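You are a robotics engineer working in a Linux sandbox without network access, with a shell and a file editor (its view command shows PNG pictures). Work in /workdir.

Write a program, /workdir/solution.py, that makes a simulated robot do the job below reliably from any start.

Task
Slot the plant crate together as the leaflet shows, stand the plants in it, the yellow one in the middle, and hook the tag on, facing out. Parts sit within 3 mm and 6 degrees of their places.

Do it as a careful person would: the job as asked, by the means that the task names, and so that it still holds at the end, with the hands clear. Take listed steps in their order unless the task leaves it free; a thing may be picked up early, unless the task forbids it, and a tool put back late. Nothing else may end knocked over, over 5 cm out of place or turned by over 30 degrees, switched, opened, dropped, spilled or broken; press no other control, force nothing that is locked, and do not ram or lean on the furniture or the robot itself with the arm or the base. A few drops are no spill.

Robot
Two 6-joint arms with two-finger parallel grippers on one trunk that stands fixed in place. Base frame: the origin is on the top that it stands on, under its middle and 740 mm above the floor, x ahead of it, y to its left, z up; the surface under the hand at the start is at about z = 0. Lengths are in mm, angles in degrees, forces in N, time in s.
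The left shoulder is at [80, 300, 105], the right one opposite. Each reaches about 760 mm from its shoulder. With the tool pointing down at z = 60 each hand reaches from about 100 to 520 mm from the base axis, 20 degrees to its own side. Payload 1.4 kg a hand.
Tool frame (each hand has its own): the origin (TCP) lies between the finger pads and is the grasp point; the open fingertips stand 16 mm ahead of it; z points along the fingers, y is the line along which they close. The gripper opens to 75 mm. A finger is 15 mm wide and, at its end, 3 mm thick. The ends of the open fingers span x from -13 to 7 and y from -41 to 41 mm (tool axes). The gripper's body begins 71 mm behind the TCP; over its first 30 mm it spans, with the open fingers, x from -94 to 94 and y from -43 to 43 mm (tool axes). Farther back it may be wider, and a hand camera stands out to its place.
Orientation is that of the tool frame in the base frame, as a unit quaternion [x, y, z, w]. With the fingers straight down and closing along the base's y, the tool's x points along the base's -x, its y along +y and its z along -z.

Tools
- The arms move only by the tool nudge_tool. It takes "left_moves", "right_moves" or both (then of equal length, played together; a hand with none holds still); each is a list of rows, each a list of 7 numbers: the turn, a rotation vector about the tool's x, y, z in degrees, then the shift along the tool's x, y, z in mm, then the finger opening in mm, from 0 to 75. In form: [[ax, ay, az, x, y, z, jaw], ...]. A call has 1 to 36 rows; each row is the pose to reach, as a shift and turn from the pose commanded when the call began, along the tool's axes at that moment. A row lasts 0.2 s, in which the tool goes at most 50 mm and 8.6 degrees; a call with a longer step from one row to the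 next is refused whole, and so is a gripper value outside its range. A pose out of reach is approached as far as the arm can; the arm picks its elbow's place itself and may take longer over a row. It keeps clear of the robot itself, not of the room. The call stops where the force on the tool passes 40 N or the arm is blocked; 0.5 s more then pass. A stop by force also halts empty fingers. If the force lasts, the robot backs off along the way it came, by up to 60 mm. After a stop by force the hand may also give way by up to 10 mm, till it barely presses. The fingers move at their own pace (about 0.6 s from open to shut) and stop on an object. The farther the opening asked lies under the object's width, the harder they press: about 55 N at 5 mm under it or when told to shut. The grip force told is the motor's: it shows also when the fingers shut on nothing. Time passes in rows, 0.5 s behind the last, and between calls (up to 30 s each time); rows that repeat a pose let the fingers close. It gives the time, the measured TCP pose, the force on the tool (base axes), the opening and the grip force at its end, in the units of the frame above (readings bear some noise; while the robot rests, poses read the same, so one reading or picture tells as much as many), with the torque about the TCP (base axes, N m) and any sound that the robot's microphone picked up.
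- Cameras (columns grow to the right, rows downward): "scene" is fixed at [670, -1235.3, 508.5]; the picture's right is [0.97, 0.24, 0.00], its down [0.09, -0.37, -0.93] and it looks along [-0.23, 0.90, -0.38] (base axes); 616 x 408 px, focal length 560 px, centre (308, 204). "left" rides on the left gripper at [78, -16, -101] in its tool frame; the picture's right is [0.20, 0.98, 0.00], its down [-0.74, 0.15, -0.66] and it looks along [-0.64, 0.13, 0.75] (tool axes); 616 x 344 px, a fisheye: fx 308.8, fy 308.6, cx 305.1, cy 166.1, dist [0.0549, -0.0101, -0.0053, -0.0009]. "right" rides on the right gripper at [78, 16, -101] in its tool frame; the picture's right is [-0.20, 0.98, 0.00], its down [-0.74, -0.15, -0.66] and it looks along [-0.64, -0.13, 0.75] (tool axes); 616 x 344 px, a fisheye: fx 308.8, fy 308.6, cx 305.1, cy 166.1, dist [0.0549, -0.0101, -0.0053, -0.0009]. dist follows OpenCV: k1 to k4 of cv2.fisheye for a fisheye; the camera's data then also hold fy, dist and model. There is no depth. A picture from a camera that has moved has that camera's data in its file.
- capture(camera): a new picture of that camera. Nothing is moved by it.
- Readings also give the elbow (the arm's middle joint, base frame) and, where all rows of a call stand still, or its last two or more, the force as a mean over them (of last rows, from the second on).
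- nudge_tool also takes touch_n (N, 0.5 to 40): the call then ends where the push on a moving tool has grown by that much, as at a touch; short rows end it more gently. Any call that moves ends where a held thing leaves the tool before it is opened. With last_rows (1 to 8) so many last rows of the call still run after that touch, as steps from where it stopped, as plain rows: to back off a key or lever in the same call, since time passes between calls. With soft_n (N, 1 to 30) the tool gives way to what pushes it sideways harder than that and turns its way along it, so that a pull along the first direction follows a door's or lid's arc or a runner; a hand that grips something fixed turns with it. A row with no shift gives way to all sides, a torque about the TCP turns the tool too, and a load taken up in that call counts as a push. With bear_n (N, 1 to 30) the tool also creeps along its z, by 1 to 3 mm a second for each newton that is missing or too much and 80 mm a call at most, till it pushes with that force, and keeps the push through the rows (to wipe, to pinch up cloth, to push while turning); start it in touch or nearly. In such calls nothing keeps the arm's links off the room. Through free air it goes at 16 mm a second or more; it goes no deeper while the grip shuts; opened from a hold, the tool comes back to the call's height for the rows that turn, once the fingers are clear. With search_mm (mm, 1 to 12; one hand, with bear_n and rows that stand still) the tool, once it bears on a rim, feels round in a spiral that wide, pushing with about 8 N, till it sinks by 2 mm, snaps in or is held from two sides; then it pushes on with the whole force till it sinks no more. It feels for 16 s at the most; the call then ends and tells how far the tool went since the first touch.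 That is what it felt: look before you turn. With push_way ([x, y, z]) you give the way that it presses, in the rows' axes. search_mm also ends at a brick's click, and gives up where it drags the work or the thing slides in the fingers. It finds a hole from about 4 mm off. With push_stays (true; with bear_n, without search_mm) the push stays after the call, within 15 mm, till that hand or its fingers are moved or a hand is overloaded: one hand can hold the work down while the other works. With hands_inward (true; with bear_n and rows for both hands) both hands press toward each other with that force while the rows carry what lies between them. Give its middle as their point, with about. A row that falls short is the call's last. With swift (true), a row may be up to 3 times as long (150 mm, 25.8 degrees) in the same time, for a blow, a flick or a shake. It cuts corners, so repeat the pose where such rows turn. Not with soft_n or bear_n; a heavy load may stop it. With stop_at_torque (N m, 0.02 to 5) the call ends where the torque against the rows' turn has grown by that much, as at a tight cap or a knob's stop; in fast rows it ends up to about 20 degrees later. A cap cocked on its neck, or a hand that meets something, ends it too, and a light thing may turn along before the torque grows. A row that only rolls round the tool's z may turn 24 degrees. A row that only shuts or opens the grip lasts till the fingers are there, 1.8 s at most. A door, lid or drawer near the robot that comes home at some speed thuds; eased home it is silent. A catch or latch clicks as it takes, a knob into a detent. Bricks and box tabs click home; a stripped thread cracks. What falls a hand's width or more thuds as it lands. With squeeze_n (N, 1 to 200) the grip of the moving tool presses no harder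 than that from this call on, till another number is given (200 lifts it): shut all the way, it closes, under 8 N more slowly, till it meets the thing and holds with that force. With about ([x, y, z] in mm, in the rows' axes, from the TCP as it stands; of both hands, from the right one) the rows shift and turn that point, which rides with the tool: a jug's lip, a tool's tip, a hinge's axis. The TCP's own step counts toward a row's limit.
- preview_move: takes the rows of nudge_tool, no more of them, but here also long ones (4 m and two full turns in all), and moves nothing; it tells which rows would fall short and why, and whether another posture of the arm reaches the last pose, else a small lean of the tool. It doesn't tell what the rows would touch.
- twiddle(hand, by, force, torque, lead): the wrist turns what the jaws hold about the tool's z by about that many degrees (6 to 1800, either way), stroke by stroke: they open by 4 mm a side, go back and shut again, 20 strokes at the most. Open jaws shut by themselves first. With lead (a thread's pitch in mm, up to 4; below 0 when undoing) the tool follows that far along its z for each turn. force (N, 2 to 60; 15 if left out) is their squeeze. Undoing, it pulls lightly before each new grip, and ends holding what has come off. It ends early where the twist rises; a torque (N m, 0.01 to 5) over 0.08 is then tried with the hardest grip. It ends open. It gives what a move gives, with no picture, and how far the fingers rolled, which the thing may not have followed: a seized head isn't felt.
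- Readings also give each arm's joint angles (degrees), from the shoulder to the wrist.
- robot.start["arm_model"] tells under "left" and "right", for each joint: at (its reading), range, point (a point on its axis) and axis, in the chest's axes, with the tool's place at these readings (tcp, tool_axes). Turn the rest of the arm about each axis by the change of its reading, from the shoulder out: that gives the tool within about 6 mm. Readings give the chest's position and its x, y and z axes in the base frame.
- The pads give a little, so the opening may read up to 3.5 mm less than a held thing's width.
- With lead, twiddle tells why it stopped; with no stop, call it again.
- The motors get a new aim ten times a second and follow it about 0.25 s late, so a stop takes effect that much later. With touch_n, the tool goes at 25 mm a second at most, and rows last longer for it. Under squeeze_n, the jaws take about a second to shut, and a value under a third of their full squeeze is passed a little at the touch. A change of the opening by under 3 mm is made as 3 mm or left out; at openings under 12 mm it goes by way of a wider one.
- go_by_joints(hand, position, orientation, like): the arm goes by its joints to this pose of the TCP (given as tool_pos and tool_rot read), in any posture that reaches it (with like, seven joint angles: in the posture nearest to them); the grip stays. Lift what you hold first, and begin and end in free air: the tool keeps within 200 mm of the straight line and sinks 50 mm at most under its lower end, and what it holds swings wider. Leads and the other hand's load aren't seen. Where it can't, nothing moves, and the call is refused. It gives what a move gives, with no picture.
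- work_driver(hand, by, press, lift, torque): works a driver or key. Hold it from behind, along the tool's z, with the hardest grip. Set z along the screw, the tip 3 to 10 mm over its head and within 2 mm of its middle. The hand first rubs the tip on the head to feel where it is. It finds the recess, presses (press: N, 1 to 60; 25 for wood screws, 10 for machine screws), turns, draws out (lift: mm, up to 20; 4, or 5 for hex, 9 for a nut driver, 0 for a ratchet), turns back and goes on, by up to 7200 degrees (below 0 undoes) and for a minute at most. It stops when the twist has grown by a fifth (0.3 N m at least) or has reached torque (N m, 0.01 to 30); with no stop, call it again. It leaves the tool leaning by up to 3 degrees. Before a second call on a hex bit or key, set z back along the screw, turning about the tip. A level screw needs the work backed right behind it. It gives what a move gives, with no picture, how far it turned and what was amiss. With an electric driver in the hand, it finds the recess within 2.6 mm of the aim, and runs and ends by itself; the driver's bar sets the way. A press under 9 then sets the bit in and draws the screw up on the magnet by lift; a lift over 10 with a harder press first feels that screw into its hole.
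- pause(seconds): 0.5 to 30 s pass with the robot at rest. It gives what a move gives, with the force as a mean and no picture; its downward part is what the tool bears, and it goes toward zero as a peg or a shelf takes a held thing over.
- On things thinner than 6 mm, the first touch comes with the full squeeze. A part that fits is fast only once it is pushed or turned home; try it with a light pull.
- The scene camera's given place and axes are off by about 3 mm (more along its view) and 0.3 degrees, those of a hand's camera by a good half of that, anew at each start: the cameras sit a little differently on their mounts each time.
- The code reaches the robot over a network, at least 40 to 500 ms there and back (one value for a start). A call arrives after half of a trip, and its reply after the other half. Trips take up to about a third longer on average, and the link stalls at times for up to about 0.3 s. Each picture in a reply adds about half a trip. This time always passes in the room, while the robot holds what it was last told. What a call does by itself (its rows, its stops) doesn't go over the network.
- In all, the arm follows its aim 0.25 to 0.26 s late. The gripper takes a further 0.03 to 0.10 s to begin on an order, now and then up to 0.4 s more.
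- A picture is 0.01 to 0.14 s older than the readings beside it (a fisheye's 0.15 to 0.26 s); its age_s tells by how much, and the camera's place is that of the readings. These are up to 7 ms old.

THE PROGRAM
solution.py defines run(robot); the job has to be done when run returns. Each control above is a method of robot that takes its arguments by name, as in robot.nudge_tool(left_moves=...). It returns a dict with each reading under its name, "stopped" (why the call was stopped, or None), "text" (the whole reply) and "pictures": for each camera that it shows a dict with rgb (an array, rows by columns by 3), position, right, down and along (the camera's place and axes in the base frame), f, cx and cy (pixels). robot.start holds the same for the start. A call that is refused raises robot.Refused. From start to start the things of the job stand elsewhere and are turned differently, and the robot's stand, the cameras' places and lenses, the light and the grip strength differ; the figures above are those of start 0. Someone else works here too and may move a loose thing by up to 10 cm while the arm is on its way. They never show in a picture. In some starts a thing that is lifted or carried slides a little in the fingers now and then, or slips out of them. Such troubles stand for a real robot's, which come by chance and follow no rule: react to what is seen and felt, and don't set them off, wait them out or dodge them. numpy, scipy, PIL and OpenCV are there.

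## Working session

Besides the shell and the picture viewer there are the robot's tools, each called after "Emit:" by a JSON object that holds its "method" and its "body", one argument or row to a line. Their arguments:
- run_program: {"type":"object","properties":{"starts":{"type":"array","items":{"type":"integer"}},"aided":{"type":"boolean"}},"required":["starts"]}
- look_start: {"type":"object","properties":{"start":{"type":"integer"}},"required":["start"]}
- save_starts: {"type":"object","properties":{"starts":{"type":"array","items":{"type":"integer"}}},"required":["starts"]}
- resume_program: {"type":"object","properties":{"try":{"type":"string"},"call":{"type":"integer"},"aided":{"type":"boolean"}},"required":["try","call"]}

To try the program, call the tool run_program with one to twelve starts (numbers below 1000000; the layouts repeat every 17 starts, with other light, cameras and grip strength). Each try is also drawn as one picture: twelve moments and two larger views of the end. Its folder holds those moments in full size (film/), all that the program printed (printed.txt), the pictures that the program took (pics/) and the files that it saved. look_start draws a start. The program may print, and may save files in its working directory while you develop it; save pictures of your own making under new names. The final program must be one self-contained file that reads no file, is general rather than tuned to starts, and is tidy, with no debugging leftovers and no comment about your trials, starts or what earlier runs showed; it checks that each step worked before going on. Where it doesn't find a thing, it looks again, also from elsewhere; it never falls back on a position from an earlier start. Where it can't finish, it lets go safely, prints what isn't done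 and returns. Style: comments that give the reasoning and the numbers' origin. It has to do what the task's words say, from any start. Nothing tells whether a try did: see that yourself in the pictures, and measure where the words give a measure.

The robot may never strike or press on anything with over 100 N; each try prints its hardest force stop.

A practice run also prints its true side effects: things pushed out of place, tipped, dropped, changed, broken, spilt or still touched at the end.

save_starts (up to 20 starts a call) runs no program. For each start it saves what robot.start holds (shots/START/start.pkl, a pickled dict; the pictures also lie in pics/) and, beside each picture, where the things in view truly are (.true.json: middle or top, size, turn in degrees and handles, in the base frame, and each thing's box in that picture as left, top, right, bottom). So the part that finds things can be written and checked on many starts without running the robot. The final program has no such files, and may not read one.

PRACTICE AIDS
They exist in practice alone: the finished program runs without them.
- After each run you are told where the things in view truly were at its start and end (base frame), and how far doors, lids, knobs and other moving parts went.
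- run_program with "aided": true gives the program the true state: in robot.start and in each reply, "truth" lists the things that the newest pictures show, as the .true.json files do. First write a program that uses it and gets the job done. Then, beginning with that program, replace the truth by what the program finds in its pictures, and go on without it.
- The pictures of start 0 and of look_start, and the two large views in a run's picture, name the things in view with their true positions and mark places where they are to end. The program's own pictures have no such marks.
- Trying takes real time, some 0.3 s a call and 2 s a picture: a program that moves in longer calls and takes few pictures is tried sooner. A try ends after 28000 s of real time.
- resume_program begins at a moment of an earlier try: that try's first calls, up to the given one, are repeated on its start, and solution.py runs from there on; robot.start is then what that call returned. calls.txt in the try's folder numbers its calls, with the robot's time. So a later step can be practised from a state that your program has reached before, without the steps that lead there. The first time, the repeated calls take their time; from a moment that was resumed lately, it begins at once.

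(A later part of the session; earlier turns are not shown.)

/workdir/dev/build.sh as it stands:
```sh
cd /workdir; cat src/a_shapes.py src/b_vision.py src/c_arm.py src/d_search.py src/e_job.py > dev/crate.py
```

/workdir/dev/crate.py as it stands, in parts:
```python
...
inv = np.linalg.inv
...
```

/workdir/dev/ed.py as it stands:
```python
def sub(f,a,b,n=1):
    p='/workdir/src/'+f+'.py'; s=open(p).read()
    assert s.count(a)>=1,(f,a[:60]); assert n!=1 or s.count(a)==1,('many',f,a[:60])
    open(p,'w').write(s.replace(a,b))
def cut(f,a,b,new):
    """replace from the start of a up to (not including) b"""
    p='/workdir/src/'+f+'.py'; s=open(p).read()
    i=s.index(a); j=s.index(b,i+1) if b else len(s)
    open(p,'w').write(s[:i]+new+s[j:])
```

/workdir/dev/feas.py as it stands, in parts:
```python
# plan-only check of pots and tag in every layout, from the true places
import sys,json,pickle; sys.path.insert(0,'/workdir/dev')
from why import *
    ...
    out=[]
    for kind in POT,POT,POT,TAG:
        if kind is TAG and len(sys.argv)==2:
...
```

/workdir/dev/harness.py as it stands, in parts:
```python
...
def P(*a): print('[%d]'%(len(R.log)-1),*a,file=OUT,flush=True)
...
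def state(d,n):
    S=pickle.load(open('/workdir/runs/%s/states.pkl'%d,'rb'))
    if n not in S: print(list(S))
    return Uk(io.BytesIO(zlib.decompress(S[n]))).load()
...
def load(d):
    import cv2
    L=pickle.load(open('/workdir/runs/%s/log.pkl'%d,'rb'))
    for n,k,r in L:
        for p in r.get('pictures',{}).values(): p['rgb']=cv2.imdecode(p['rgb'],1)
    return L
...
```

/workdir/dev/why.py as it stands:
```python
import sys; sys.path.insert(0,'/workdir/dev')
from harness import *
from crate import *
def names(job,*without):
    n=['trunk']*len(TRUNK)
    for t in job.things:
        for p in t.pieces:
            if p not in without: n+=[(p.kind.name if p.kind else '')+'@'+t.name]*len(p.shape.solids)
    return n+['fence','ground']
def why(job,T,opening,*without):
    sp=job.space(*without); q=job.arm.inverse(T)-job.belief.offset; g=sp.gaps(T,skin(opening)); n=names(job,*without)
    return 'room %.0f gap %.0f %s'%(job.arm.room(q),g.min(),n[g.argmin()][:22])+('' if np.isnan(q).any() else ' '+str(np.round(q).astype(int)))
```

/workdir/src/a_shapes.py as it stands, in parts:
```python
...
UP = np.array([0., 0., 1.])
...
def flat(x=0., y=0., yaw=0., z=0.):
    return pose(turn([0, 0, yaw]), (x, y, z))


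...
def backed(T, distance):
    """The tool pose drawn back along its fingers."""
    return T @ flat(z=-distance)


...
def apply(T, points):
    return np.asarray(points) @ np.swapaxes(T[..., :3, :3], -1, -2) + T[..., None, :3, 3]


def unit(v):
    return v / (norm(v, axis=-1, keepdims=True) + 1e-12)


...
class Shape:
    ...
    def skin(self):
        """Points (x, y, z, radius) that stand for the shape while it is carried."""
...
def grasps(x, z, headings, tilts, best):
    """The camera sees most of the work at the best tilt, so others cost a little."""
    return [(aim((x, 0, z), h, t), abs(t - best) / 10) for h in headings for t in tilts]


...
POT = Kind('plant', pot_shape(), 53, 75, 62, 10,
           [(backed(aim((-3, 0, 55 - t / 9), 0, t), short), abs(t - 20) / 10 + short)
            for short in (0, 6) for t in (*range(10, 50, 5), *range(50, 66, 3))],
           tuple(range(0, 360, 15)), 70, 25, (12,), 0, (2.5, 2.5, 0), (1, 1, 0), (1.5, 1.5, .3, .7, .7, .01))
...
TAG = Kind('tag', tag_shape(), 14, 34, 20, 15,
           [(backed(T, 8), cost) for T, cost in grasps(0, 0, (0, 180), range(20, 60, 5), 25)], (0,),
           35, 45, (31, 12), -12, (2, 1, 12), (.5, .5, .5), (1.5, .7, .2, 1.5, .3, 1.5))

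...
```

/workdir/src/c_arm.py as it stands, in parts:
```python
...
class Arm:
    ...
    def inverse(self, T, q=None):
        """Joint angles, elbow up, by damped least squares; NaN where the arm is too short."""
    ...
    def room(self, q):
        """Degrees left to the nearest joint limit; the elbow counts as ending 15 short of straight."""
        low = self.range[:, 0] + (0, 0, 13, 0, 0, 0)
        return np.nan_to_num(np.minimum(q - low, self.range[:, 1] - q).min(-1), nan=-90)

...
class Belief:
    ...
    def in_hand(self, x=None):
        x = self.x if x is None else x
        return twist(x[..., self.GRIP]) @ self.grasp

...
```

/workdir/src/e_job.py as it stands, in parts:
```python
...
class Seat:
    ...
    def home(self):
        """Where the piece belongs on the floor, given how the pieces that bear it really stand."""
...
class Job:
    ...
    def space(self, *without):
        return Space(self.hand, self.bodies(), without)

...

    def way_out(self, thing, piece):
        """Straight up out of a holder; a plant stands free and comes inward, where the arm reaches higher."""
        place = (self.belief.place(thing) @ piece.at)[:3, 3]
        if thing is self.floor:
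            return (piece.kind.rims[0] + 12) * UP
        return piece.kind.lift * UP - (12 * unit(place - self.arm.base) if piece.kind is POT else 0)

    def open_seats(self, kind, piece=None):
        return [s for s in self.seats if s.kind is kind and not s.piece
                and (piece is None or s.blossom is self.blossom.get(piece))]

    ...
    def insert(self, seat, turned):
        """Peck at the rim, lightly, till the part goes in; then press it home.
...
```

```bash
cd /workdir && python3 - <<'E'
import json,numpy as np
for s in (6,15,16):
    d=json.load(open('/workdir/shots/%d/pics/000_scene.true.json'%s)); d=d if isinstance(d,list) else d['things']
    for t in d:
        if t['name'] in('chalk tag','crate floor') or 'board' in t['name']: c=np.array(t['centre'][:2])-(60,-300); print(s,t['name'],t['centre'],t['yaw'],'r %.0f b %.0f'%(np.hypot(*c),np.degrees(np.arctan2(c[1],c[0]))))
E
cat >> dev/feas.py <<'E'
E
sed -i 's/^    for kind in POT,POT,POT,TAG:$/    for kind in POT,POT,POT,TAG:\n        if kind is TAG and len(sys.argv)==2:\n            seat=j.seats[-1]; t,p=j.sources(TAG)[0]\n            for G,_ in TAG.grasps[:len(TAG.grasps)\/\/2]:\n                A=b.place(t)@p.at@G; B=b.place(j.floor)@seat.home()@G\n                print("t%.0f"%tilt(A),why(j,A,34,p),"|",why(j,shifted(A,45*UP),14,p).split(" [")[0],"|",why(j,B,20))/' dev/feas.py; python3 dev/feas.py 15 2>&1 | head -9;  python3 dev/feas.py 6; python3 dev/feas.py 16 | tail -1
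```

```text
6 crate floor [422.0, -243.0, 10.0] -17.0 r 366 b 9
6 chalk tag [621.0, -609.0, 34.0] -19.0 r 640 b -29
6 crate timber board [212.0, -52.0, 10.0] -42.0 r 291 b 58
15 crate floor [418.0, -333.0, 10.0] -47.0 r 360 b -5
15 chalk tag [599.0, -537.0, 34.0] -53.0 r 589 b -24
15 crate timber board [233.0, -61.0, 10.0] -54.0 r 295 b 54
16 crate floor [407.0, -301.0, 10.0] -45.0 r 347 b -0
16 chalk tag [586.0, -567.0, 34.0] -33.0 r 590 b -27
16 crate timber board [241.0, -82.0, 10.0] -41.0 r 283 b 50
16 crate plant board [641.0, -484.0, 24.0] -33.0 r 609 b -18
t20 room -90 gap 14 @plant board | room -90 gap 36 @plant board | room 39 gap 1 plant@crate floor [ -9   6 109  49 102  36]
t25 room -90 gap 14 @plant board | room -90 gap 36 @plant board | room 44 gap 1 plant@crate floor [ -8   2 113  44 106  37]
t30 room -90 gap 11 post@crate floor | room -90 gap 36 @plant board | room 49 gap 2 plant@crate floor [ -6  -1 118  39 109  37]
t35 room 20 gap -2 post@crate floor [-20  60  35  55 108  28] | room -90 gap 36 @plant board | room 53 gap 3 plant@crate floor [ -4  -4 122  34 113  38]
t40 room 37 gap -13 post@crate floor [-20  52  52  42 111  27] | room 22 gap 28 post@crate floor | room 48 gap 4 plant@crate floor [ -2  -6 127  29 117  38]
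t45 room 48 gap -17 post@crate floor [-19  47  63  31 114  26] | room 38 gap 15 post@crate floor | room 44 gap 4 plant@crate floor [  0  -9 131  24 121  38]
t50 room 57 gap -17 post@crate floor [-18  43  72  20 116  24] | room 49 gap 2 post@crate floor | room 40 gap 2 post@crate floor [  3 -11 135  18 126  37]
t55 room 59 gap -18 post@crate floor [-17  41  80  10 119  23] | room 58 gap -10 post@crate floor | room 35 gap -2 plant@crate floor [  5 -12 140  11 130  36]
Traceback (most recent call last):
t20 room -90 gap 14 @plant board | room -90 gap 36 @plant board | room 41 gap 1 plant@crate floor [  3   9 106  47  97  19]
t25 room -90 gap 14 @plant board | room -90 gap 36 @plant board | room 48 gap 1 plant@crate floor [  4   4 112  40  99  19]
t30 room -90 gap 14 @plant board | room -90 gap 36 @plant board | room 54 gap 2 plant@crate floor [  5   1 117  34 101  19]
t35 room -90 gap 14 @plant board | room -90 gap 36 @plant board | room 52 gap 3 plant@crate floor [  6  -3 123  28 103  19]
t40 room -90 gap 14 @plant board | room -90 gap 36 @plant board | room 47 gap 4 plant@crate floor [  7  -7 128  21 105  19]
t45 room 26 gap 14 @plant board [-31  59  41  35  82  -8] | room -90 gap 36 @plant board | room 42 gap 4 plant@crate floor [  8 -10 133  14 108  19]
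t50 room 41 gap 14 @plant board [-31  53  56  22  81  -8] | room 31 gap 36 @plant board | room 36 gap 2 post@crate floor [ 10 -12 139   7 110  18]
t55 room 52 gap 14 @plant board [-31  49  67  10  80  -7] | room 45 gap 36 @plant board | room 31 gap -2 plant@crate floor [ 11 -14 144  -1 113  17]
6 other  t40 c0 (room 14 gap 39 @plant ) put 12 (room 30 gap 2 post@cra) | yellow t56 c0 (room 19 gap 18 @plant ) put 19 (room 33 gap 3 plant@cr) | plant  t50 c0 (room 41 gap 14 @plant ) put 37 (room 36 gap 2 post@cra)
16 other  t45 c0 (room 21 gap 22 plant@y) put 11 (room 37 gap 4 post@cra) | yellow t50 c0 (room 15 gap 35 @plant ) put 18 (room 46 gap 3 plant@cr) | plant  t40 c0 (room 46 gap 14 @plant ) put 10 (room 47 gap 4 plant@cr)
```

```bash
cd /workdir && cat > /tmp/e3.py <<'E'
import sys; sys.path.insert(0,'/workdir/dev')
from ed import *
cut('e_job','    def way_out','    def open_seats','''    def way_out(self, thing, piece):
        """Up out of the holder; where that is free, also inward, as the arm reaches higher there."""
        kind, place = piece.kind, self.belief.place(thing) @ piece.at
        if thing is self.floor:
            return (kind.rims[0] + 12) * UP
        inward = unit((self.arm.base - place[:3, 3]) * (1, 1, 0))
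        free = {POT: 12 * inward, TAG: 22 * (inward @ place[:3, 0]) * place[:3, 0]}
        return kind.lift * UP + free.get(kind, 0)

''')
sub('a_shapes','''           [(backed(T, 8), cost) for T, cost in grasps(0, 0, (0, 180), range(20, 60, 5), 25)], (0,),
           35, 45, (31, 12)''','''           [(backed(T, 8) @ flat(x=x), cost + x / 2) for x in (0, 5)
            for T, cost in grasps(0, 0, (0, 180), np.arange(20, 56, 2.5), 25)], (0,),
           35, 42, (31, 12)''')
E
python3 /tmp/e3.py; sh dev/build.sh; python3 dev/feas.py 15 6 8 11 13 0 7 | sed 's/.*|//'
```

```text
 plant  t32 c38 (room 12 gap 0 post@cra) put 8 (room 51 gap 5 plant@cr)
 plant  t42 c0 (room 14 gap 14 @plant ) put 13 (room 44 gap 4 plant@cr)
 plant  t30 c0 (room 24 gap 14 @plant ) put 8 (room 47 gap 4 plant@cr)
 plant  t30 c0 (room 18 gap 12 post@cr) put 8 (room 45 gap 4 plant@cr)
 plant  t30 c0 (room 36 gap 14 @plant ) put 8 (room 41 gap 4 plant@cr)
 plant  t32 c0 (room 22 gap 14 @plant ) put 8 (room 51 gap 5 plant@cr)
 plant  t38 c0 (room 13 gap 14 @plant ) put 10 (room 44 gap 3 plant@cr)
```

Emit:
{"method": "run_program", "body": {
  "starts": [3,15]
}}

```text
start 3: the program ran to its end; ended at 216 s after 127 calls; force stops 0; side effects: crate post4 is still touched; picture: runs/013_start3/film.png
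truly, at the start (base frame, mm): crate floor middle [451.0, -292.0, 10.0], turned -34.0 degrees; grooved corner post middle [96.0, -86.0, 44.0], turned -48.0 degrees; grooved corner post middle [130.0, -125.0, 44.0], turned 42.0 degrees; grooved corner post middle [165.0, -164.0, 44.0], turned 42.0 degrees; grooved corner post middle [200.0, -203.0, 44.0], turned -48.0 degrees; long slat middle [320.0, 8.0, 33.0], turned -48.0 degrees; long slat middle [275.0, -32.0, 33.0], turned -48.0 degrees; end slat middle [176.0, -41.0, 33.0], turned -48.0 degrees; end slat middle [253.0, -128.0, 33.0], turned -48.0 degrees; pink dwarf dianthus middle [596.0, -471.0, 54.0], turned 49.0 degrees; yellow dwarf dianthus middle [700.0, -534.0, 54.0], turned 119.0 degrees; pink dwarf dianthus middle [699.0, -428.0, 54.0], turned -171.0 degrees; chalk tag middle [583.0, -579.0, 34.0], turned -41.0 degrees; crate timber board middle [230.0, -71.0, 10.0], turned -48.0 degrees; plant crate leaflet middle [677.0, -95.0, 133.0], turned -40.0 degrees; crate plant board middle [648.0, -503.0, 24.0], turned -41.0 degrees
truly, at the end (base frame, mm): crate floor middle [451.0, -292.0, 10.0], turned -34.0 degrees; grooved corner post middle [383.0, -192.0, 44.0], turned -124.0 degrees; grooved corner post middle [130.0, -125.0, 44.0], turned 42.0 degrees; grooved corner post middle [165.0, -164.0, 44.0], turned 42.0 degrees; grooved corner post middle [269.0, -421.0, 159.0], turned 151.0 degrees; long slat middle [319.0, 8.0, 33.0], turned -48.0 degrees; long slat middle [274.0, -32.0, 33.0], turned -48.0 degrees; end slat middle [176.0, -42.0, 33.0], turned -48.0 degrees; end slat middle [253.0, -128.0, 33.0], turned -48.0 degrees; pink dwarf dianthus middle [596.0, -471.0, 54.0], turned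 49.0 degrees; yellow dwarf dianthus middle [700.0, -534.0, 54.0], turned 119.0 degrees; pink dwarf dianthus middle [699.0, -428.0, 54.0], turned -171.0 degrees; chalk tag middle [583.0, -579.0, 34.0], turned -41.0 degrees; crate timber board middle [230.0, -72.0, 10.0], turned -48.0 degrees; crate plant board middle [648.0, -503.0, 24.0], turned -41.0 degrees
Trying again: a pose is out of reach
Trying again: a pose is out of reach
Trying again: a pose is out of reach
Trying again: a pose is out of reach
Trying again: a pose is out of reach
Trying again: a pose is out of reach
Trying again: a pose is out of reach
Trying again: a pose is out of reach
Trying again: a pose is out of reach
Stopped: a pose is out of reach.  Not done: post, post, post, long slat, long slat, end slat, end slat, plant, plant, plant, tag.

start 15: the program ran to its end; ended at 768 s after 431 calls; force stops 2, the hardest at 44 N; side effects: none; picture: runs/013_start15/film.png
truly, at the start (base frame, mm): crate floor middle [418.0, -333.0, 10.0], turned -47.0 degrees; grooved corner post middle [98.0, -63.0, 44.0], turned -54.0 degrees; grooved corner post middle [128.0, -105.0, 44.0], turned 36.0 degrees; grooved corner post middle [159.0, -147.0, 44.0], turned 36.0 degrees; grooved corner post middle [189.0, -189.0, 44.0], turned -54.0 degrees; long slat middle [330.0, 9.0, 33.0], turned -54.0 degrees; long slat middle [281.0, -26.0, 33.0], turned -54.0 degrees; end slat middle [182.0, -26.0, 33.0], turned -54.0 degrees; end slat middle [250.0, -120.0, 33.0], turned -54.0 degrees; pink dwarf dianthus middle [635.0, -435.0, 54.0], turned 37.0 degrees; yellow dwarf dianthus middle [723.0, -519.0, 54.0], turned 107.0 degrees; pink dwarf dianthus middle [745.0, -415.0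, 54.0], turned 177.0 degrees; chalk tag middle [599.0, -537.0, 34.0], turned -53.0 degrees; crate timber board middle [233.0, -61.0, 10.0], turned -54.0 degrees; plant crate leaflet middle [663.0, -58.0, 133.0], turned -43.0 degrees
truly, at the end (base frame, mm): crate floor middle [415.0, -331.0, 10.0], turned -48.0 degrees; grooved corner post middle [523.0, -385.0, 44.0], turned 131.0 degrees; grooved corner post middle [306.0, -278.0, 44.0], turned -49.0 degrees; grooved corner post middle [374.0, -217.0, 44.0], turned -139.0 degrees; grooved corner post middle [456.0, -445.0, 44.0], turned 43.0 degrees; long slat middle [379.0, -365.0, 45.0], turned 132.0 degrees; long slat middle [451.0, -300.0, 45.0], turned 132.0 degrees; end slat middle [340.0, -245.0, 45.0], turned -139.0 degrees; end slat middle [491.0, -416.0, 45.0], turned 42.0 degrees; pink dwarf dianthus middle [458.0, -381.0, 54.0], turned 93.0 degrees; yellow dwarf dianthus middle [723.0, -519.0, 54.0], turned 107.0 degrees; pink dwarf dianthus middle [380.0, -291.0, 45.0], turned -115.0 degrees; chalk tag middle [599.0, -537.0, 34.0], turned -53.0 degrees; crate timber board middle [232.0, -62.0, 10.0], turned -54.0 degrees; crate plant board middle [679.0, -477.0, 24.0], turned -53.0 degrees; plant crate leaflet middle [663.0, -58.0, 133.0], turned -43.0 degrees
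Trying again: the other pink plant is not where it was
Trying again: the other pink plant is not where it was
Trying again: a pose is out of reach
Trying again: the plant does not go home
Trying again: the crate floor is not where it was
Trying again: a plant is not home
Trying again: the arm stopped: stopped in row 26 (right hand): the force on the tool passed its limit at 43 N (the readings are from after the stop); the commanded pose is now the measured one
Trying again: the arm stopped: stopped in row 17 (right hand): the force on the tool passed its limit at 44 N (the readings are from after the stop); the commanded pose is now the measured one
Stopped: the crate floor is not where it was.  Not done: plant, plant, tag.
```

```bash
cd /workdir && grep -v "lag \|held" runs/013_start3/detail.txt | tail -42 | cut -c1-150; echo; grep -n "" runs/013_start15/detail.txt | awk -F: '$1>240' | cut -d: -f2- | grep -v "lag " | cut -c1-150 | head -150
```

```text
[90]   see crate floor n205 0.96 d2 [ 459.9 -296.9  -34.7] off [-0.1 -0.1 -0.4 -2.2  1.4  0.5] 
[90] INSERT post [112.  45.] turn 0
[92]   see crate floor n45 0.90 d0 [ 459.9 -297.   -34.7] off [-0.1  0.  -0.3 -2.   1.4  0.5] 
[92]  ERR [-4.23, -2.97, 0.27, 86.3] F [4.2, 0.2, 2.4]
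[92] SAY Trying again: a pose is out of reach
[95]   see crate floor n221 0.94 d0 [ 460.1 -296.7  -34.7] off [-0.1 -0.1 -0.5 -2.   1.3  0.5] 
[95] INSERT post [112.  45.] turn 0
[97]   see crate floor n46 0.90 d0 [ 460.1 -296.8  -34.8] off [-0.1  0.  -0.4 -1.9  1.2  0.5] 
[97]  ERR [-2.64, -3.78, 0.09, 83.73] F [-5.1, -0.3, -2.2]
[97] SAY Trying again: a pose is out of reach
[100]   see crate floor n210 0.96 d0 [ 460.1 -296.5  -34.8] off [-0.1  0.  -0.6 -2.   1.3  0.5] 
[100] INSERT post [112.  45.] turn 0
[102]   see crate floor n44 0.90 d0 [ 460.2 -296.6  -34.8] off [-0.1  0.1 -0.5 -1.9  1.3  0.5] 
[102]  ERR [-5.79, -6.99, -0.01, 89.18] F [1.5, -0.4, 1.9]
[102] SAY Trying again: a pose is out of reach
[105]   see crate floor n209 0.96 d0 [ 460.3 -296.5  -34.9] off [-0.1  0.1 -0.6 -1.9  1.3  0.6] 
[105] INSERT post [112.  45.] turn 0
[107]   see crate floor n45 0.90 d0 [ 460.3 -296.5  -34.9] off [-0.1  0.1 -0.6 -1.8  1.3  0.6] 
[107]  ERR [-3.38, -3.35, 0.25, 85.0] F [-5.6, 0.9, -2.4]
[107] SAY Trying again: a pose is out of reach
[110]   see crate floor n227 0.94 d0 [ 460.4 -296.4  -34.9] off [-0.1  0.1 -0.7 -1.9  1.3  0.6] 
[110] INSERT post [112.  45.] turn 0
[112]   see crate floor n45 0.90 d0 [ 460.5 -296.5  -34.9] off [-0.1  0.2 -0.7 -1.8  1.3  0.6] 
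[112]  ERR [-2.64, -4.13, 0.44, 86.38] F [-5.5, 0.1, -2.0]
[112] SAY Trying again: a pose is out of reach
[114]   see crate floor n222 0.95 d0 [ 460.6 -296.3  -34.9] off [-0.1  0.2 -0.8 -1.9  1.3  0.6] 
[114] INSERT post [112.  45.] turn 0
[116]   see crate floor n45 0.90 d0 [ 460.7 -296.4  -34.9] off [-0.1  0.2 -0.7 -1.8  1.3  0.6] 
[116]  ERR [-3.64, -4.05, 0.07, 87.08] F [-13.3, -0.8, -5.9]
[116] SAY Trying again: a pose is out of reach
[119]   see crate floor n213 0.96 d0 [ 460.8 -296.3  -34.9] off [-0.1  0.2 -0.8 -1.9  1.4  0.7] 
[119] INSERT post [112.  45.] turn 0
[121]   see crate floor n46 0.90 d0 [ 460.8 -296.4  -34.9] off [-0.1  0.2 -0.8 -1.8  1.4  0.7] 
[121]  ERR [-3.4, -4.38, 0.18, 84.33] F [-4.7, -0.5, -3.2]
[121] SAY Trying again: a pose is out of reach
[124]   see crate floor n232 0.94 d0 [ 460.9 -296.3  -34.9] off [-0.1  0.3 -0.9 -1.8  1.3  0.7] 
[124] INSERT post [112.  45.] turn 0
[126]   see crate floor n46 0.90 d0 [ 460.8 -296.4  -35. ] off [-0.1  0.3 -0.9 -1.7  1.3  0.6] 
[126]  ERR [-2.77, -5.61, 0.35, 84.42] F [-5.2, -0.2, -1.9]
[126] SAY Stopped: a pose is out of reach.  Not done: post, post, post, long slat, long slat, end slat, end slat, plant, plant, plant, tag.
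[126] STAGE
[127] end t 215.5 cpu 68

[245]   held n61 0.65 d0 [-0.7  0.   3.  -0.1 -0.2  0. ] mount [-0.8 -0.2 -0.2] w 5.0 
[245]   see crate floor n819 0.96 d1 [ 408.5 -334.   -46.6] off [ 0.5 -0.3  0.6  1.8  1.5  0.9] 
[245]  ERR [-1.16, -2.32, -0.52, 78.83] F [2.1, 0.1, 0.7]
[247]   held n68 0.80 d0 [-0.6  0.   3.1 -0.1 -0.2  0. ] mount [-0.8 -0.2 -0.2] w 5.0 
[247]   see crate floor n736 0.95 d0 [ 408.4 -334.   -46.6] off [ 0.5 -0.3  0.6  1.8  1.5  0.9] 
[247]  ERR [1.5, -0.32, -0.25, 64.64] F [0.5, -0.4, 0.8]
[249]   held n65 0.81 d0 [-0.6  0.   3.1 -0.1 -0.3  0. ] mount [-0.8 -0.2 -0.2] w 5.0 
[249]   see crate floor n723 0.95 d0 [ 408.5 -334.1  -46.6] off [ 0.5 -0.3  0.5  1.9  1.4  0.9] 
[249]  ERR [-0.8, 0.7, 0.01, 60.94] F [1.2, -0.6, 0.6]
[251]   held n67 0.77 d0 [-0.6 -0.   3.2 -0.1 -0.3  0. ] mount [-0.8 -0.2 -0.2] w 5.0 
[251]   see crate floor n738 0.95 d0 [ 408.3 -334.   -46.6] off [ 0.5 -0.3  0.5  1.9  1.4  0.9] 
[251]  ERR [-0.15, -0.17, 0.1, 61.95] F [0.3, 0.3, -0.6]
[253]   held n61 0.71 d0 [-0.7 -0.   3.1 -0.1 -0.4  0. ] mount [-0.8 -0.2 -0.2] w 5.0 
[253]   see crate floor n674 0.95 d0 [ 408.4 -334.   -46.6] off [ 0.5 -0.3  0.5  1.9  1.4  0.9] 
[253]  ERR [0.45, -0.42, 0.07, 52.28] F [1.3, -0.5, 0.6]
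[255]   held n7 0.00 d0 [-0.7 -0.   3.1 -0.1 -0.4  0. ] mount [-0.8 -0.2 -0.2] w 5.0 FAIL
[255]   see crate floor n594 0.92 d0 [ 408.5 -334.   -46.6] off [ 0.5 -0.3  0.6  1.8  1.5  0.9] 
[255]  ERR [0.82, -0.7, -0.04, -0.38] F [0.9, -0.8, 2.9]
[255] HOME
[259]   see crate floor n779 0.94 d1 [ 408.6 -334.5  -46.6] off [ 0.5 -0.3  0.5  1.9  1.4  0.8] 
[259]   refit end slat n33 0.85 d0 [-113.9    1.1   20.     0.     0.1   89.7] 
[262]     blooms pink 0.93 True
[262]   see pink plant n80 0.87 d1 [ 627.6 -438.8   -0.1] off [0.4 0.  0.6 1.8 1.3 1. ] 
[262]   see plant board n249 0.96 d4 [ 673.4 -478.5  -53.3] off [0.6 0.2 0.5 1.6 1.1 1.1] 
[262]     blooms yellow 0.84 True
[262]   see yellow plant n82 0.66 d2 [ 718.1 -521.7    0.1] off [0.5 0.2 0.5 1.6 1.1 1.1] 
[262]   see other pink plant n28 0.36 d0 [ 706.1 -410.    -0. ] off [0.5 0.2 0.5 1.6 1.1 1.1] FAIL None
[262] TAKE plant pink plant [0. 0.] heading -45 tilt 35 t 443.2 cpu 94
[265]     blooms pink 0.93 True
[265]   see pink plant n74 0.94 d1 [ 629.8 -436.4   -0.1] off [0.4 0.1 0.5 1.7 1.2 1. ] 
[267]     blooms pink 0.88 True
[267]   see pink plant n108 0.91 d1 [ 629.8 -436.5   -0.1] off [0.4 0.2 0.5 1.7 1.1 1. ] 
[269]     blooms pink 0.88 True
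[269]   see pink plant n108 0.88 d0 [ 629.9 -436.6   -0.2] off [0.5 0.2 0.5 1.7 1.1 1.1] 
[273]   held n95 0.81 d2 [-0.9 -0.1  1.3 -0.1 -0.   0.1] mount [-0.8 -0.2 -0.3] w 50.9 
[273]  miss [ 0.  -1.4  0.2 -0.  -0.2 -0.1] w 50.9
[276]   held n70 0.84 d1 [-0.9 -0.3  1.7 -0.1  0.6  0.2] mount [-0.8 -0.2 -0.4] w 50.9 
[276]   see crate floor n314 0.87 d1 [ 409.3 -334.5  -46.8] off [0.5 0.1 0.3 1.8 1.6 1.3] 
[276] INSERT plant [66.  0.] turn 60
[278]   held n90 0.83 d1 [-1.2 -0.4  2.2 -0.3  0.9  0.3] mount [-0.8 -0.2 -0.4] w 50.9 
[278]   see crate floor n250 0.87 d1 [ 409.4 -334.4  -46.8] off [ 0.5 -0.   0.1  2.2  1.6  1.2] 
[278]  ERR [-2.9, 1.09, -0.09, 84.4] F [-4.8, 3.4, -4.0]
[280]   held n91 0.88 d0 [-1.3 -0.4  2.5 -0.3  1.2  0.3] mount [-0.8 -0.1 -0.4] w 50.9 
[280]   see crate floor n278 0.84 d2 [ 409.8 -333.9  -46.8] off [0.4 0.1 0.1 2.1 1.4 1.2] 
[280]  ERR [-1.92, -1.13, 0.18, 68.06] F [0.0, -0.8, 1.0]
[282]   held n57 0.82 d0 [-1.2 -0.4  2.5 -0.3  1.   0.3] mount [-0.8 -0.1 -0.4] w 50.9 
[282]   see crate floor n269 0.93 d2 [ 410.3 -333.3  -46.8] off [0.4 0.2 0.1 2.1 1.2 1.2] 
[282]  ERR [0.05, 0.29, 0.06, 17.07] F [-0.4, -0.3, 0.7]
[284]   held n20 0.68 d0 [-1.2 -0.4  2.5 -0.3  1.   0.3] mount [-0.8 -0.1 -0.4] w 50.9 FAIL
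[284]   see crate floor n203 0.91 d0 [ 410.2 -333.1  -46.9] off [0.4 0.3 0.1 2.1 1.1 1.2] 
[284]  ERR [-0.05, 0.11, 0.15, 5.05] F [-0.7, 0.1, -0.5]
[286]   held n3 0.00 d0 [-1.2 -0.4  2.5 -0.3  1.   0.3] mount [-0.8 -0.1 -0.4] w 50.9 FAIL
[286]   see crate floor n182 0.91 d0 [ 410.2 -333.2  -46.9] off [0.4 0.3 0.1 2.1 1.1 1.2] 
[286]  ERR [1.1, -0.28, 0.16, -1.18] F [0.4, 0.2, 1.4]
[286] HOME
[290]   see crate floor n444 0.91 d2 [ 409.7 -333.7  -46.8] off [0.4 0.2 0.3 1.9 1.1 1.1] 
[290]   refit plant n36 0.76 d0 [66.2 -0.5  7.9 -0.1  0.  59.9] 
[292]     blooms pink 0.85 True
[292]   see other pink plant n86 0.78 d2 [ 736.8 -414.6   -0. ] off [0.4 0.2 0.4 2.1 1.1 1.1] 
[292]   see plant board n245 0.87 d1 [ 673.  -479.7  -53.4] off [0.4 0.2 0.3 2.  1.2 1. ] 
[292]   see yellow plant n92 0.90 d1 [ 717.8 -521.6    0.1] off [0.4 0.2 0.3 2.  1.2 1. ] 
[292] TAKE plant other pink plant [0. 0.] heading -15 tilt 53 t 498.4 cpu 100
[295]     blooms pink 0.91 True
[295]   see other pink plant n90 0.86 d1 [ 739.5 -416.5   -0. ] off [0.3 0.3 0.2 1.9 1.2 1.1] 
[297]   see other pink plant n112 0.91 d41 [ 739.5 -416.5   -0. ] off [0.3 0.3 0.2 1.9 1.2 1.1] FAIL False
[297] SAY Trying again: the other pink plant is not where it was
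[299] FIND other pink plant
[302]     blooms pink 0.89 True
[302]   see other pink plant n92 0.85 d0 [ 738.5 -417.5   -0.1] off [0.3 0.3 0.2 1.9 1.1 1.1] 
[304]     blooms pink 0.84 True
[304]   see other pink plant n78 0.72 d0 [ 738.8 -417.6   -0.1] off [0.3 0.3 0.1 1.9 1.1 1.1] 
[304]   see plant board n225 0.98 d1 [ 672.8 -480.   -53.4] off [0.3 0.4 0.  1.9 1.2 1.1] 
[304]   see yellow plant n95 0.83 d1 [ 717.6 -522.     0.1] off [ 0.3  0.4 -0.   1.9  1.2  1.1] 
[304] TAKE plant other pink plant [0. 0.] heading -15 tilt 53 t 516.0 cpu 103
[307]     blooms pink 0.90 True
[307]   see other pink plant n85 0.83 d1 [ 740.  -417.2   -0.2] off [0.3 0.4 0.  1.9 1.2 1.1] 
[309]   see other pink plant n112 0.94 d38 [ 740.  -417.2   -0.2] off [0.3 0.4 0.  1.9 1.2 1.1] FAIL False
[309] SAY Trying again: the other pink plant is not where it was
[311] FIND other pink plant
[314]     blooms pink 0.90 True
[314]   see other pink plant n92 0.88 d1 [ 736.5 -417.9   -0.1] off [0.3 0.5 0.  1.7 1.2 1. ] 
[316]     blooms pink 0.86 True
[316]   see other pink plant n98 0.72 d0 [ 736.9 -417.9   -0.2] off [0.3 0.5 0.1 1.8 1.2 1.1] 
[316]   see plant board n224 0.97 d4 [ 672.9 -479.8  -53.3] off [0.3 0.3 0.1 1.7 1.1 1. ] 
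[316]   see yellow plant n96 0.83 d0 [ 717.7 -522.1    0.1] off [0.3 0.3 0.1 1.7 1.1 0.9] 
[316] TAKE plant other pink plant [0. 0.] heading -15 tilt 53 t 533.8 cpu 106
[319]     blooms pink 0.91 True
[319]   see other pink plant n82 0.86 d1 [ 739.7 -417.2   -0.2] off [0.3 0.3 0.2 1.7 1.2 0.9] 
[321]     blooms pink 0.67 True
[321]   see other pink plant n112 0.93 d8 [ 741.2 -418.1    2.9] off [ 0.3  0.6 -0.1  2.4  1.2  1.2] 
[321]  miss [8.1 3.5 0.2 2.7 0.8 2.2] w 74.9
[321] SAY Trying again: a pose is out of reach
[326]     blooms pink 0.92 True
[326]   see other pink plant n74 0.66 d1 [ 741.3 -418.2    3.1] off [ 0.3  0.5 -0.4  2.2  1.1  1.1] 
[326]   see plant board n230 0.98 d1 [ 673.8 -480.3  -53.4] off [ 0.3  0.7 -0.5  2.1  1.2  1.1] 
[326]   see yellow plant n97 0.83 d0 [ 718.5 -522.8    0.1] off [ 0.3  0.7 -0.5  2.1  1.2  1.1] 
[326] TAKE plant other pink plant [0. 0.] heading -30 tilt 56 t 550.6 cpu 109
[329]     blooms pink 0.85 True
[329]   see other pink plant n91 0.90 d0 [ 741.  -418.     3.3] off [ 0.3  0.7 -0.5  2.1  1.2  1. ] 
[331]     blooms pink 0.67 True
[331]   see other pink plant n112 0.94 d6 [ 742.5 -418.4    2.5] off [ 0.3  1.  -0.8  2.8  1.2  1.2] 
[335]   held n91 0.68 d5 [-0.5  0.4  0.9 -0.2 -0.7  0.1] mount [-0.8  0.1 -0.6] w 51.4 
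[335]  miss [-0.7  0.4  1.6 -0.5 -0.1 -0.2] w 51.4
[338]   held n86 0.68 d1 [-0.7  0.7  1.4 -0.1 -0.1 -0.2] mount [-0.8  0.1 -0.6] w 51.4 
[338]   see crate floor n332 0.90 d1 [ 410.7 -334.9  -46.8] off [ 0.3  1.  -0.8  2.4  1.5  1.1] 
[338] INSERT plant [-66.   0.] turn 30
[340]   held n87 0.72 d0 [-0.7  0.7  1.4 -0.  -0.1 -0.4] mount [-0.8  0.1 -0.6] w 51.4 
[340]   see crate floor n248 0.80 d0 [ 410.7 -334.8  -46.8] off [ 0.3  1.  -0.6  2.5  1.5  1.1] 
[340]  ERR [-4.55, -2.89, 0.2, 79.82] F [1.7, 0.7, 0.0]
[342]   held n87 0.68 d0 [-0.7  0.7  1.5 -0.   0.  -0.4] mount [-0.8  0.1 -0.6] w 51.4 
[342]   see crate floor n299 0.84 d2 [ 410.4 -335.   -46.8] off [ 0.3  0.9 -0.2  2.1  1.7  0.9] 
[342]  ERR [-0.8, -1.04, 0.65, 73.97] F [0.3, -0.8, 0.3]
[344]   held n7 0.00 d0 [-0.7  0.7  1.5 -0.   0.  -0.4] mount [-0.8  0.1 -0.7] w 51.4 FAIL
[344]   see crate floor n145 0.92 d3 [ 410.3 -334.6  -46.9] off [0.3 0.6 0.2 1.8 1.7 1.1] 
[344]  ERR [-0.23, -0.65, -0.23, 14.56] F [-0.3, -0.7, 0.3]
[346]   held n0 0.00 d0 [-0.7  0.7  1.5 -0.   0.  -0.4] mount [-0.8  0.1 -0.7] w 51.4 FAIL
[346]   see crate floor n166 0.96 d1 [ 410.1 -334.6  -46.9] off [0.4 0.6 0.3 1.6 1.6 1.1] 
[346]  ERR [0.89, 0.13, -0.14, 5.94] F [0.7, 0.4, 1.0]
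[348]   held n0 0.00 d0 [-0.7  0.7  1.5 -0.   0.  -0.4] mount [-0.8  0.1 -0.7] w 51.4 FAIL
[348]   see crate floor n163 0.95 d1 [ 410.3 -334.6  -47. ] off [0.4 0.5 0.3 1.6 1.6 1. ] 
[348]  ERR [5.69, 1.88, -0.11, 4.56] F [-1.2, -0.1, 3.0]
[350]   held n0 0.00 d0 [-0.7  0.7  1.5 -0.   0.  -0.4] mount [-0.8  0.1 -0.7] w 51.4 FAIL
[350]   see crate floor n162 0.92 d1 [ 410.3 -334.8  -46.9] off [0.3 0.5 0.3 1.6 1.7 1. ] 
[350]  ERR [15.54, 2.37, -0.77, 3.74] F [-3.4, 0.0, 4.2]
[352]   held n0 0.00 d0 [-0.7  0.7  1.5 -0.   0.  -0.4] mount [-0.8  0.1 -0.7] w 50.4 FAIL
[352]   see crate floor n160 0.80 d2 [ 409.9 -334.5  -46.8] off [0.3 0.4 0.3 1.5 1.7 0.9] 
[352]  ERR [25.72, 4.22, -1.73, 4.66] F [-4.8, -0.7, 6.4]
[354]   held n0 0.00 d0 [-0.7  0.7  1.5 -0.   0.  -0.4] mount [-0.8  0.1 -0.7] w 50.4 FAIL
[354]   see crate floor n200 0.69 d2 [ 409.7 -334.2  -46.7] off [0.3 0.5 0.3 1.5 1.8 0.9] 
[354]  ERR [34.59, 3.81, -2.42, 2.81] F [-2.9, 0.5, 11.3]
[354] SAY Trying again: the plant does not go home
[359]   held n97 0.38 d5 [-0.7  0.7  1.5 -0.   0.  -0.4] mount [-0.8  0.1 -0.7] w 50.4 FAIL
[359]   see crate floor n409 0.86 d2 [ 409.2 -334.5  -46.6] off [ 0.4 -0.   0.4  1.8  1.3  0.8] 
[359] INSERT plant [-66.   0.] turn 30
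[361]   held n97 0.48 d4 [-0.7  0.7  1.6 -0.   0.  -0.4] mount [-0.8  0.  -0.6] w 50.4 FAIL
[361]   see crate floor n283 0.87 d1 [ 409.1 -334.5  -46.5] off [0.3 0.3 0.3 2.  1.4 0.7] 
[361]  ERR [-3.6, -3.34, -0.02, 80.75] F [1.5, 1.0, 1.7]
[363]   held n92 0.55 d15 [-0.7  0.7  1.6 -0.   0.  -0.4] mount [-0.8  0.  -0.6] w 50.4 FAIL
[363]   see crate floor n350 0.87 d1 [ 409.1 -334.7  -46.4] off [0.4 0.1 0.5 1.8 1.4 0.7] 
[363]  ERR [-0.18, 0.26, -0.01, 71.62] F [0.7, -0.6, 0.4]
[365]   held n8 0.00 d0 [-0.7  0.7  1.6 -0.   0.  -0.4] mount [-0.8  0.  -0.7] w 50.4 FAIL
[365]   see crate floor n148 0.96 d1 [ 409.  -334.5  -46.6] off [0.4 0.  0.7 1.6 1.4 0.8] 
[365]  ERR [0.08, -0.2, 0.09, 15.01] F [0.3, -0.1, 0.7]
[367]   held n0 0.00 d0 [-0.7  0.7  1.6 -0.  -0.  -0.4] mount [-0.8 -0.  -0.7] w 50.4 FAIL
[367]   see crate floor n148 0.95 d0 [ 409.1 -334.3  -46.6] off [ 0.4 -0.   0.7  1.6  1.4  0.8] 
[367]  ERR [1.57, 0.43, 0.13, 8.65] F [-0.2, -0.3, 1.0]
[369]   held n0 0.00 d0 [-0.7  0.7  1.6 -0.  -0.  -0.4] mount [-0.8 -0.  -0.7] w 50.6 FAIL
[369]   see crate floor n152 0.95 d1 [ 409.2 -334.2  -46.7] off [ 0.4 -0.   0.7  1.5  1.4  0.7] 
[369]  ERR [8.7, 1.86, -0.08, 5.59] F [-0.1, -0.7, 3.6]
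[371]   held n0 0.00 d0 [-0.7  0.7  1.6 -0.  -0.  -0.4] mount [-0.8  0.  -0.7] w 50.4 FAIL
```

```bash
cd /workdir && python3 dev/ov.py 013_start15 a.png 0.8 3 raw 297 342 344 346 348 350 354 359 431; ls runs/013_start15/film; grep -n "" runs/013_start15/detail.txt | tail -45 | cut -d: -f2- | grep -v "lag \|held" | cut -c1-170
```

```text
00_0s.png
01_24s.png
02_87s.png
03_115s.png
04_149s.png
05_187s.png
06_253s.png
07_317s.png
08_395s.png
09_492s.png
10_645s.png
11_768s.png
[386]   see crate floor n149 0.93 d2 [ 407.8 -334.   -46.5] off [ 0.3 -0.5  0.9  1.8  1.4  0.8] 
[386]  ERR [-0.32, -0.34, 0.04, 15.37] F [0.2, -0.4, 0.2]
[388]   see crate floor n167 0.93 d1 [ 408.  -333.9  -46.6] off [ 0.3 -0.5  0.9  1.7  1.4  0.8] 
[388]  ERR [-0.5, -0.41, 0.19, 6.4] F [-0.7, -0.3, 2.0]
[390]   see crate floor n187 0.85 d1 [ 407.5 -333.9  -46.6] off [ 0.3 -0.5  0.9  1.7  1.4  0.8] 
[390]  ERR [5.9, 2.73, 0.18, 2.7] F [-1.7, -2.4, 2.2]
[392]   see crate floor n192 0.94 d1 [ 407.3 -334.2  -46.6] off [ 0.3 -0.5  0.9  1.7  1.4  0.7] 
[392]  ERR [12.87, 7.05, 0.22, 1.79] F [-1.6, 0.1, 3.8]
[394]   see crate floor n193 0.59 d2 [ 406.9 -334.1  -46.4] off [ 0.3 -0.5  0.9  1.8  1.4  0.6] 
[394]  ERR [19.49, 8.41, -0.54, 0.14] F [-1.8, 0.0, 5.7]
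[394] HOME
[398]   see crate floor n247 0.95 d2 [ 407.7 -334.4  -46.6] off [ 0.4 -0.3  0.7  1.8  1.6  0.5] 
[398]     blooms pink 0.00 False
[398]   refit plant n0 0.00 d0 [-66.   0.   8.   0.   0.  30.] FAIL False
[401]   see crate floor n574 0.89 d1 [ 408.2 -334.4  -46.5] off [ 0.4 -0.3  0.8  1.5  1.3  0.5] 
[401]     blooms pink 0.06 False
[401]   refit plant n39 0.32 d0 [-66.    0.5   8.   -0.1   0.   30. ] FAIL False
[401]   refit plant n29 0.65 d2 [-67.5   0.3 -10.3  -1.9  -1.5  29.8] 
[401] SAY Trying again: a plant is not home
[403]   see crate floor n613 0.88 d1 [ 408.  -334.3  -46.5] off [ 0.4 -0.3  0.8  1.5  1.3  0.6] 
[403] TAKE plant crate floor [-67.3   0.2] heading 135 tilt 20 t 687.5 cpu 143
[406]   see crate floor n568 0.82 d1 [ 408.  -334.4  -46.5] off [ 0.4 -0.4  0.8  1.7  1.1  0.6] 
[408]   see crate floor n511 0.84 d2 [ 408.1 -334.1  -46.5] off [ 0.4 -0.5  0.7  1.8  1.2  0.8] 
[410]   see crate floor n500 0.80 d33 [ 408.3 -334.   -46.4] off [ 0.3 -1.   0.4  1.9  1.1  0.9] 
[411]  miss [-15.4  -3.7 -21.9   2.7  -2.6  -0.1] w 74.9
[411] SAY Trying again: the arm stopped: stopped in row 26 (right hand): the force on the tool passed its limit at 43 N (the readings are from after the stop); the comman
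[415]   see crate floor n541 0.87 d5 [ 408.2 -333.8  -46.5] off [ 0.3 -0.3  0.7  1.6  1.2  0.7] 
[415] TAKE plant crate floor [-69.4   0.7] heading 135 tilt 25 t 719.7 cpu 148
[418]   see crate floor n505 0.82 d1 [ 408.2 -334.   -46.5] off [ 0.4 -0.4  0.8  1.7  1.   0.6] 
[419] SAY Trying again: the arm stopped: stopped in row 17 (right hand): the force on the tool passed its limit at 44 N (the readings are from after the stop); the comman
[423]   see crate floor n504 0.88 d1 [ 408.1 -333.8  -46.5] off [ 0.3 -0.4  0.8  1.5  1.2  0.5] 
[423] TAKE plant crate floor [-69.5   0.1] heading 105 tilt 15 t 738.0 cpu 151
[426]   see crate floor n739 0.87 d1 [ 408.2 -334.2  -46.5] off [ 0.4 -0.5  0.9  1.6  1.2  0.5] 
[428]   see crate floor n356 0.47 d8 [ 408.2 -334.2  -46.5] off [ 0.4 -0.5  0.9  1.6  1.2  0.5] FAIL False
[428] SAY Stopped: the crate floor is not where it was.  Not done: plant, plant, tag.
[431] end t 767.5 cpu 153Traceback (most recent call last):
  File "/workdir/dev/ov.py", line 14, in <module>
    while L[c][0]!='capture': c+=1
          ~^^^
IndexError: list index out of range
```

View /workdir/runs/013_start15/film.png

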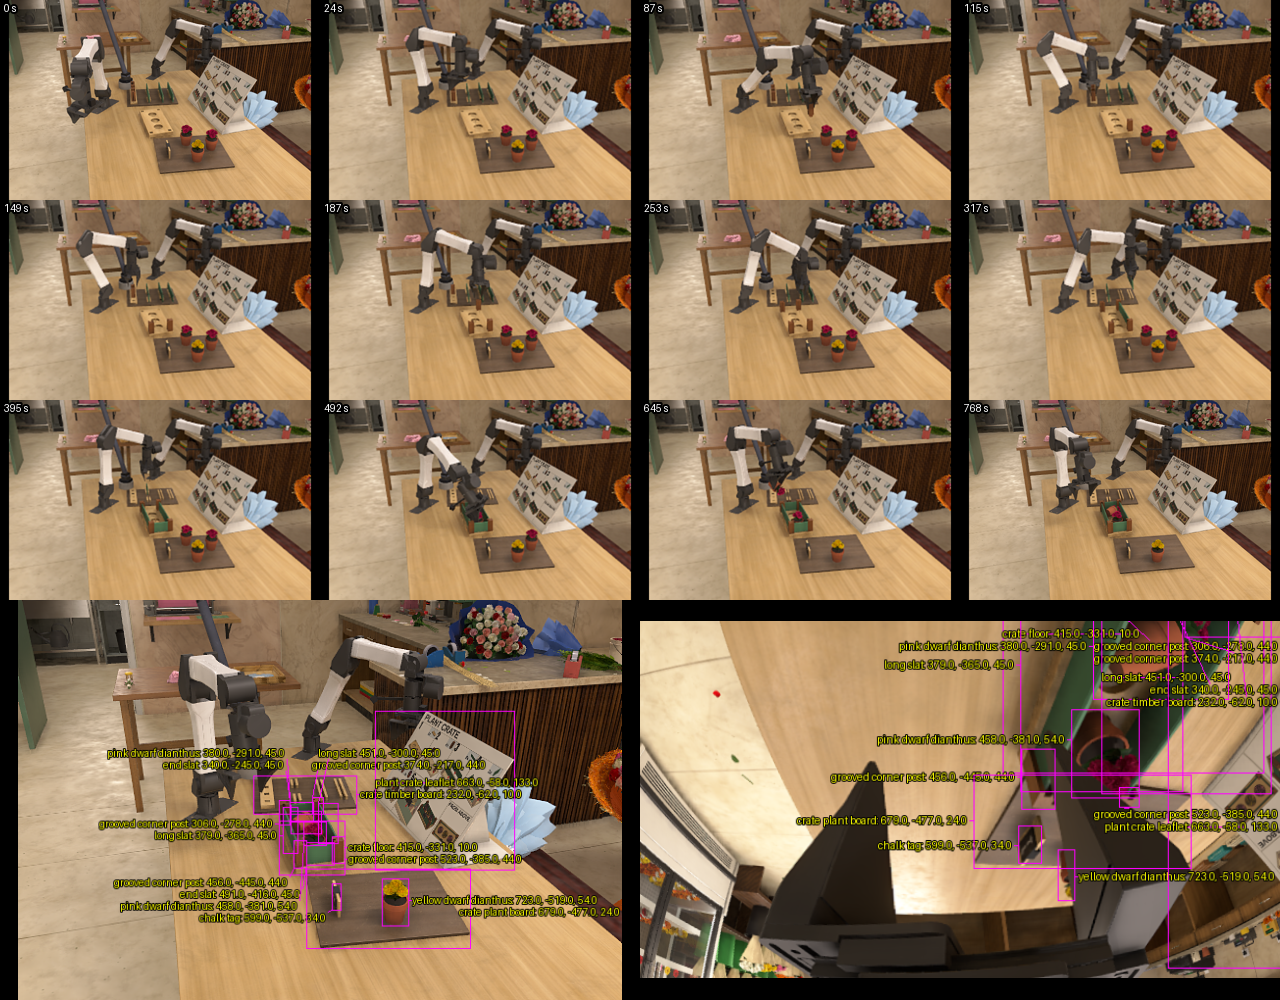

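```bash
cd /workdir && python3 dev/ov.py 013_start15 a.png 0.75 3 raw 297 342 344 346 348 350 354 359 401; python3 - <<'E'
import sys; sys.path.insert(0,'/workdir/dev')
from why import *
j=state('013_start15',335); b=j.belief
seat=j.open_seats(POT,j.held)[0]; g=inv(b.in_hand())
for yaw in range(0,360,15):
    T=b.place(j.floor)@seat.home()@flat(yaw=yaw)@g
    if j.arm.room(j.arm.inverse(T))>0: print(yaw,why(j,T,62),'| hold',why(j,T,53).split(' [')[0], j.space().cost(T[None],skin(62)))
T=b.place(j.floor)@seat.home()@flat(yaw=30)@g
S=skin(53); P=apply(inv(b.place(j.floor))@T,S[:,:3]); print(np.c_[S,P][np.argsort(P[:,2]-S[:,3])][:30])
E
```

```text
0 room 38 gap -3 post@crate floor [ 24  -8 137  23 140  58] | hold room 38 gap -3 post@crate floor [149.3]
15 room 27 gap -5 post@crate floor [ 21 -18 148   6 130  36] | hold room 27 gap -2 long slat@crate floor [inf]
30 room 21 gap -1 long slat@crate floor [ 14 -25 154  -3 114  18] | hold room 21 gap -3 long slat@crate floor [68.2]
45 room 18 gap -3 end slat@crate floor [  5 -29 157  -6  95   3] | hold room 18 gap -2 long slat@crate floor [119.2]
60 room 19 gap -3 end slat@crate floor [ -4 -28 156  -5  75 -11] | hold room 19 gap -1 end slat@crate floor [117.9]
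75 room 23 gap -3 end slat@crate floor [-13 -23 152   0  57 -27] | hold room 23 gap 1 end slat@crate floor [120.3]
90 room 31 gap -5 post@crate floor [-18 -14 144  12  43 -47] | hold room 31 gap -5 post@crate floor [inf]
105 room 33 gap -5 post@crate floor [-20  -4 132  32  35 -71] | hold room 33 gap -0 post@crate floor [inf]
120 room 20 gap 0 long slat@crate floor [-21   9 118  55  34 -98] | hold room 20 gap 2 long slat@crate floor [41.4]
330 room 9 gap -4 long slat@crate floor [ 25  16 110  68 142 109] | hold room 9 gap -0 long slat@crate floor [125.6]
345 room 33 gap -5 post@crate floor [ 25   4 124  46 144  85] | hold room 33 gap -3 post@crate floor [inf]
[[  88.    18.  -113.    24.  -206.6  -60.4   52.2]
 [   5.    27.5   15.     1.   -79.    23.7   47.5]
 [   5.   -27.5   15.     1.   -51.7  -24.    47.7]
 [   5.    27.5    0.     1.   -89.7   17.6   56. ]
 [   5.   -27.5    0.     1.   -62.4  -30.1   56.2]
 [  -6.    27.5   15.     1.   -73.6   26.8   56.5]
 [  -6.   -27.5   15.     1.   -46.2  -20.9   56.7]
 [   4.    32.5    0.     1.   -91.7   22.2   56.8]
 [   4.   -32.5    0.     1.   -59.4  -34.2   57. ]
 [   5.    27.5  -15.     1.  -100.4   11.5   64.6]
 [   5.   -27.5  -15.     1.   -73.1  -36.2   64.7]
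 [   4.    38.5  -15.     1.  -105.4   21.3   65.4]
 [   4.   -38.5  -15.     1.   -67.1  -45.5   65.6]
 [ -15.    27.5    0.     1.   -79.9   23.3   72.5]
 [ -15.   -27.5    0.     1.   -52.5  -24.4   72.6]
 [   5.    27.5  -30.     1.  -111.2    5.4   73.1]
 [   5.   -27.5  -30.     1.   -83.8  -42.3   73.3]
 [   4.    44.5  -30.     1.  -119.1   20.4   73.9]
 [   4.   -44.5  -30.     1.   -74.8  -56.8   74.2]
 [  45.    10.  -122.    12.  -187.8  -58.8   92.7]
 [   4.    51.5  -46.     1.  -134.    19.9   83. ]
 [   4.    27.5  -46.     1.  -122.1   -0.9   83. ]
 [   4.   -27.5  -46.     1.   -94.7  -48.6   83.2]
 [   4.   -51.5  -46.     1.   -82.8  -69.4   83.3]
 [ -27.    27.5  -15.     1.   -84.7   20.6   90.9]
 [   4.    51.5  -60.     1.  -144.    14.2   90.9]
 [ -27.   -27.5  -15.     1.   -57.3  -27.1   91.1]
 [   4.   -51.5  -60.     1.   -92.7  -75.1   91.3]
 [ -20.    36.5  -30.     1.  -103.3   20.3   93.6]
 [ -20.   -36.5  -30.     1.   -67.   -43.    93.9]]
```

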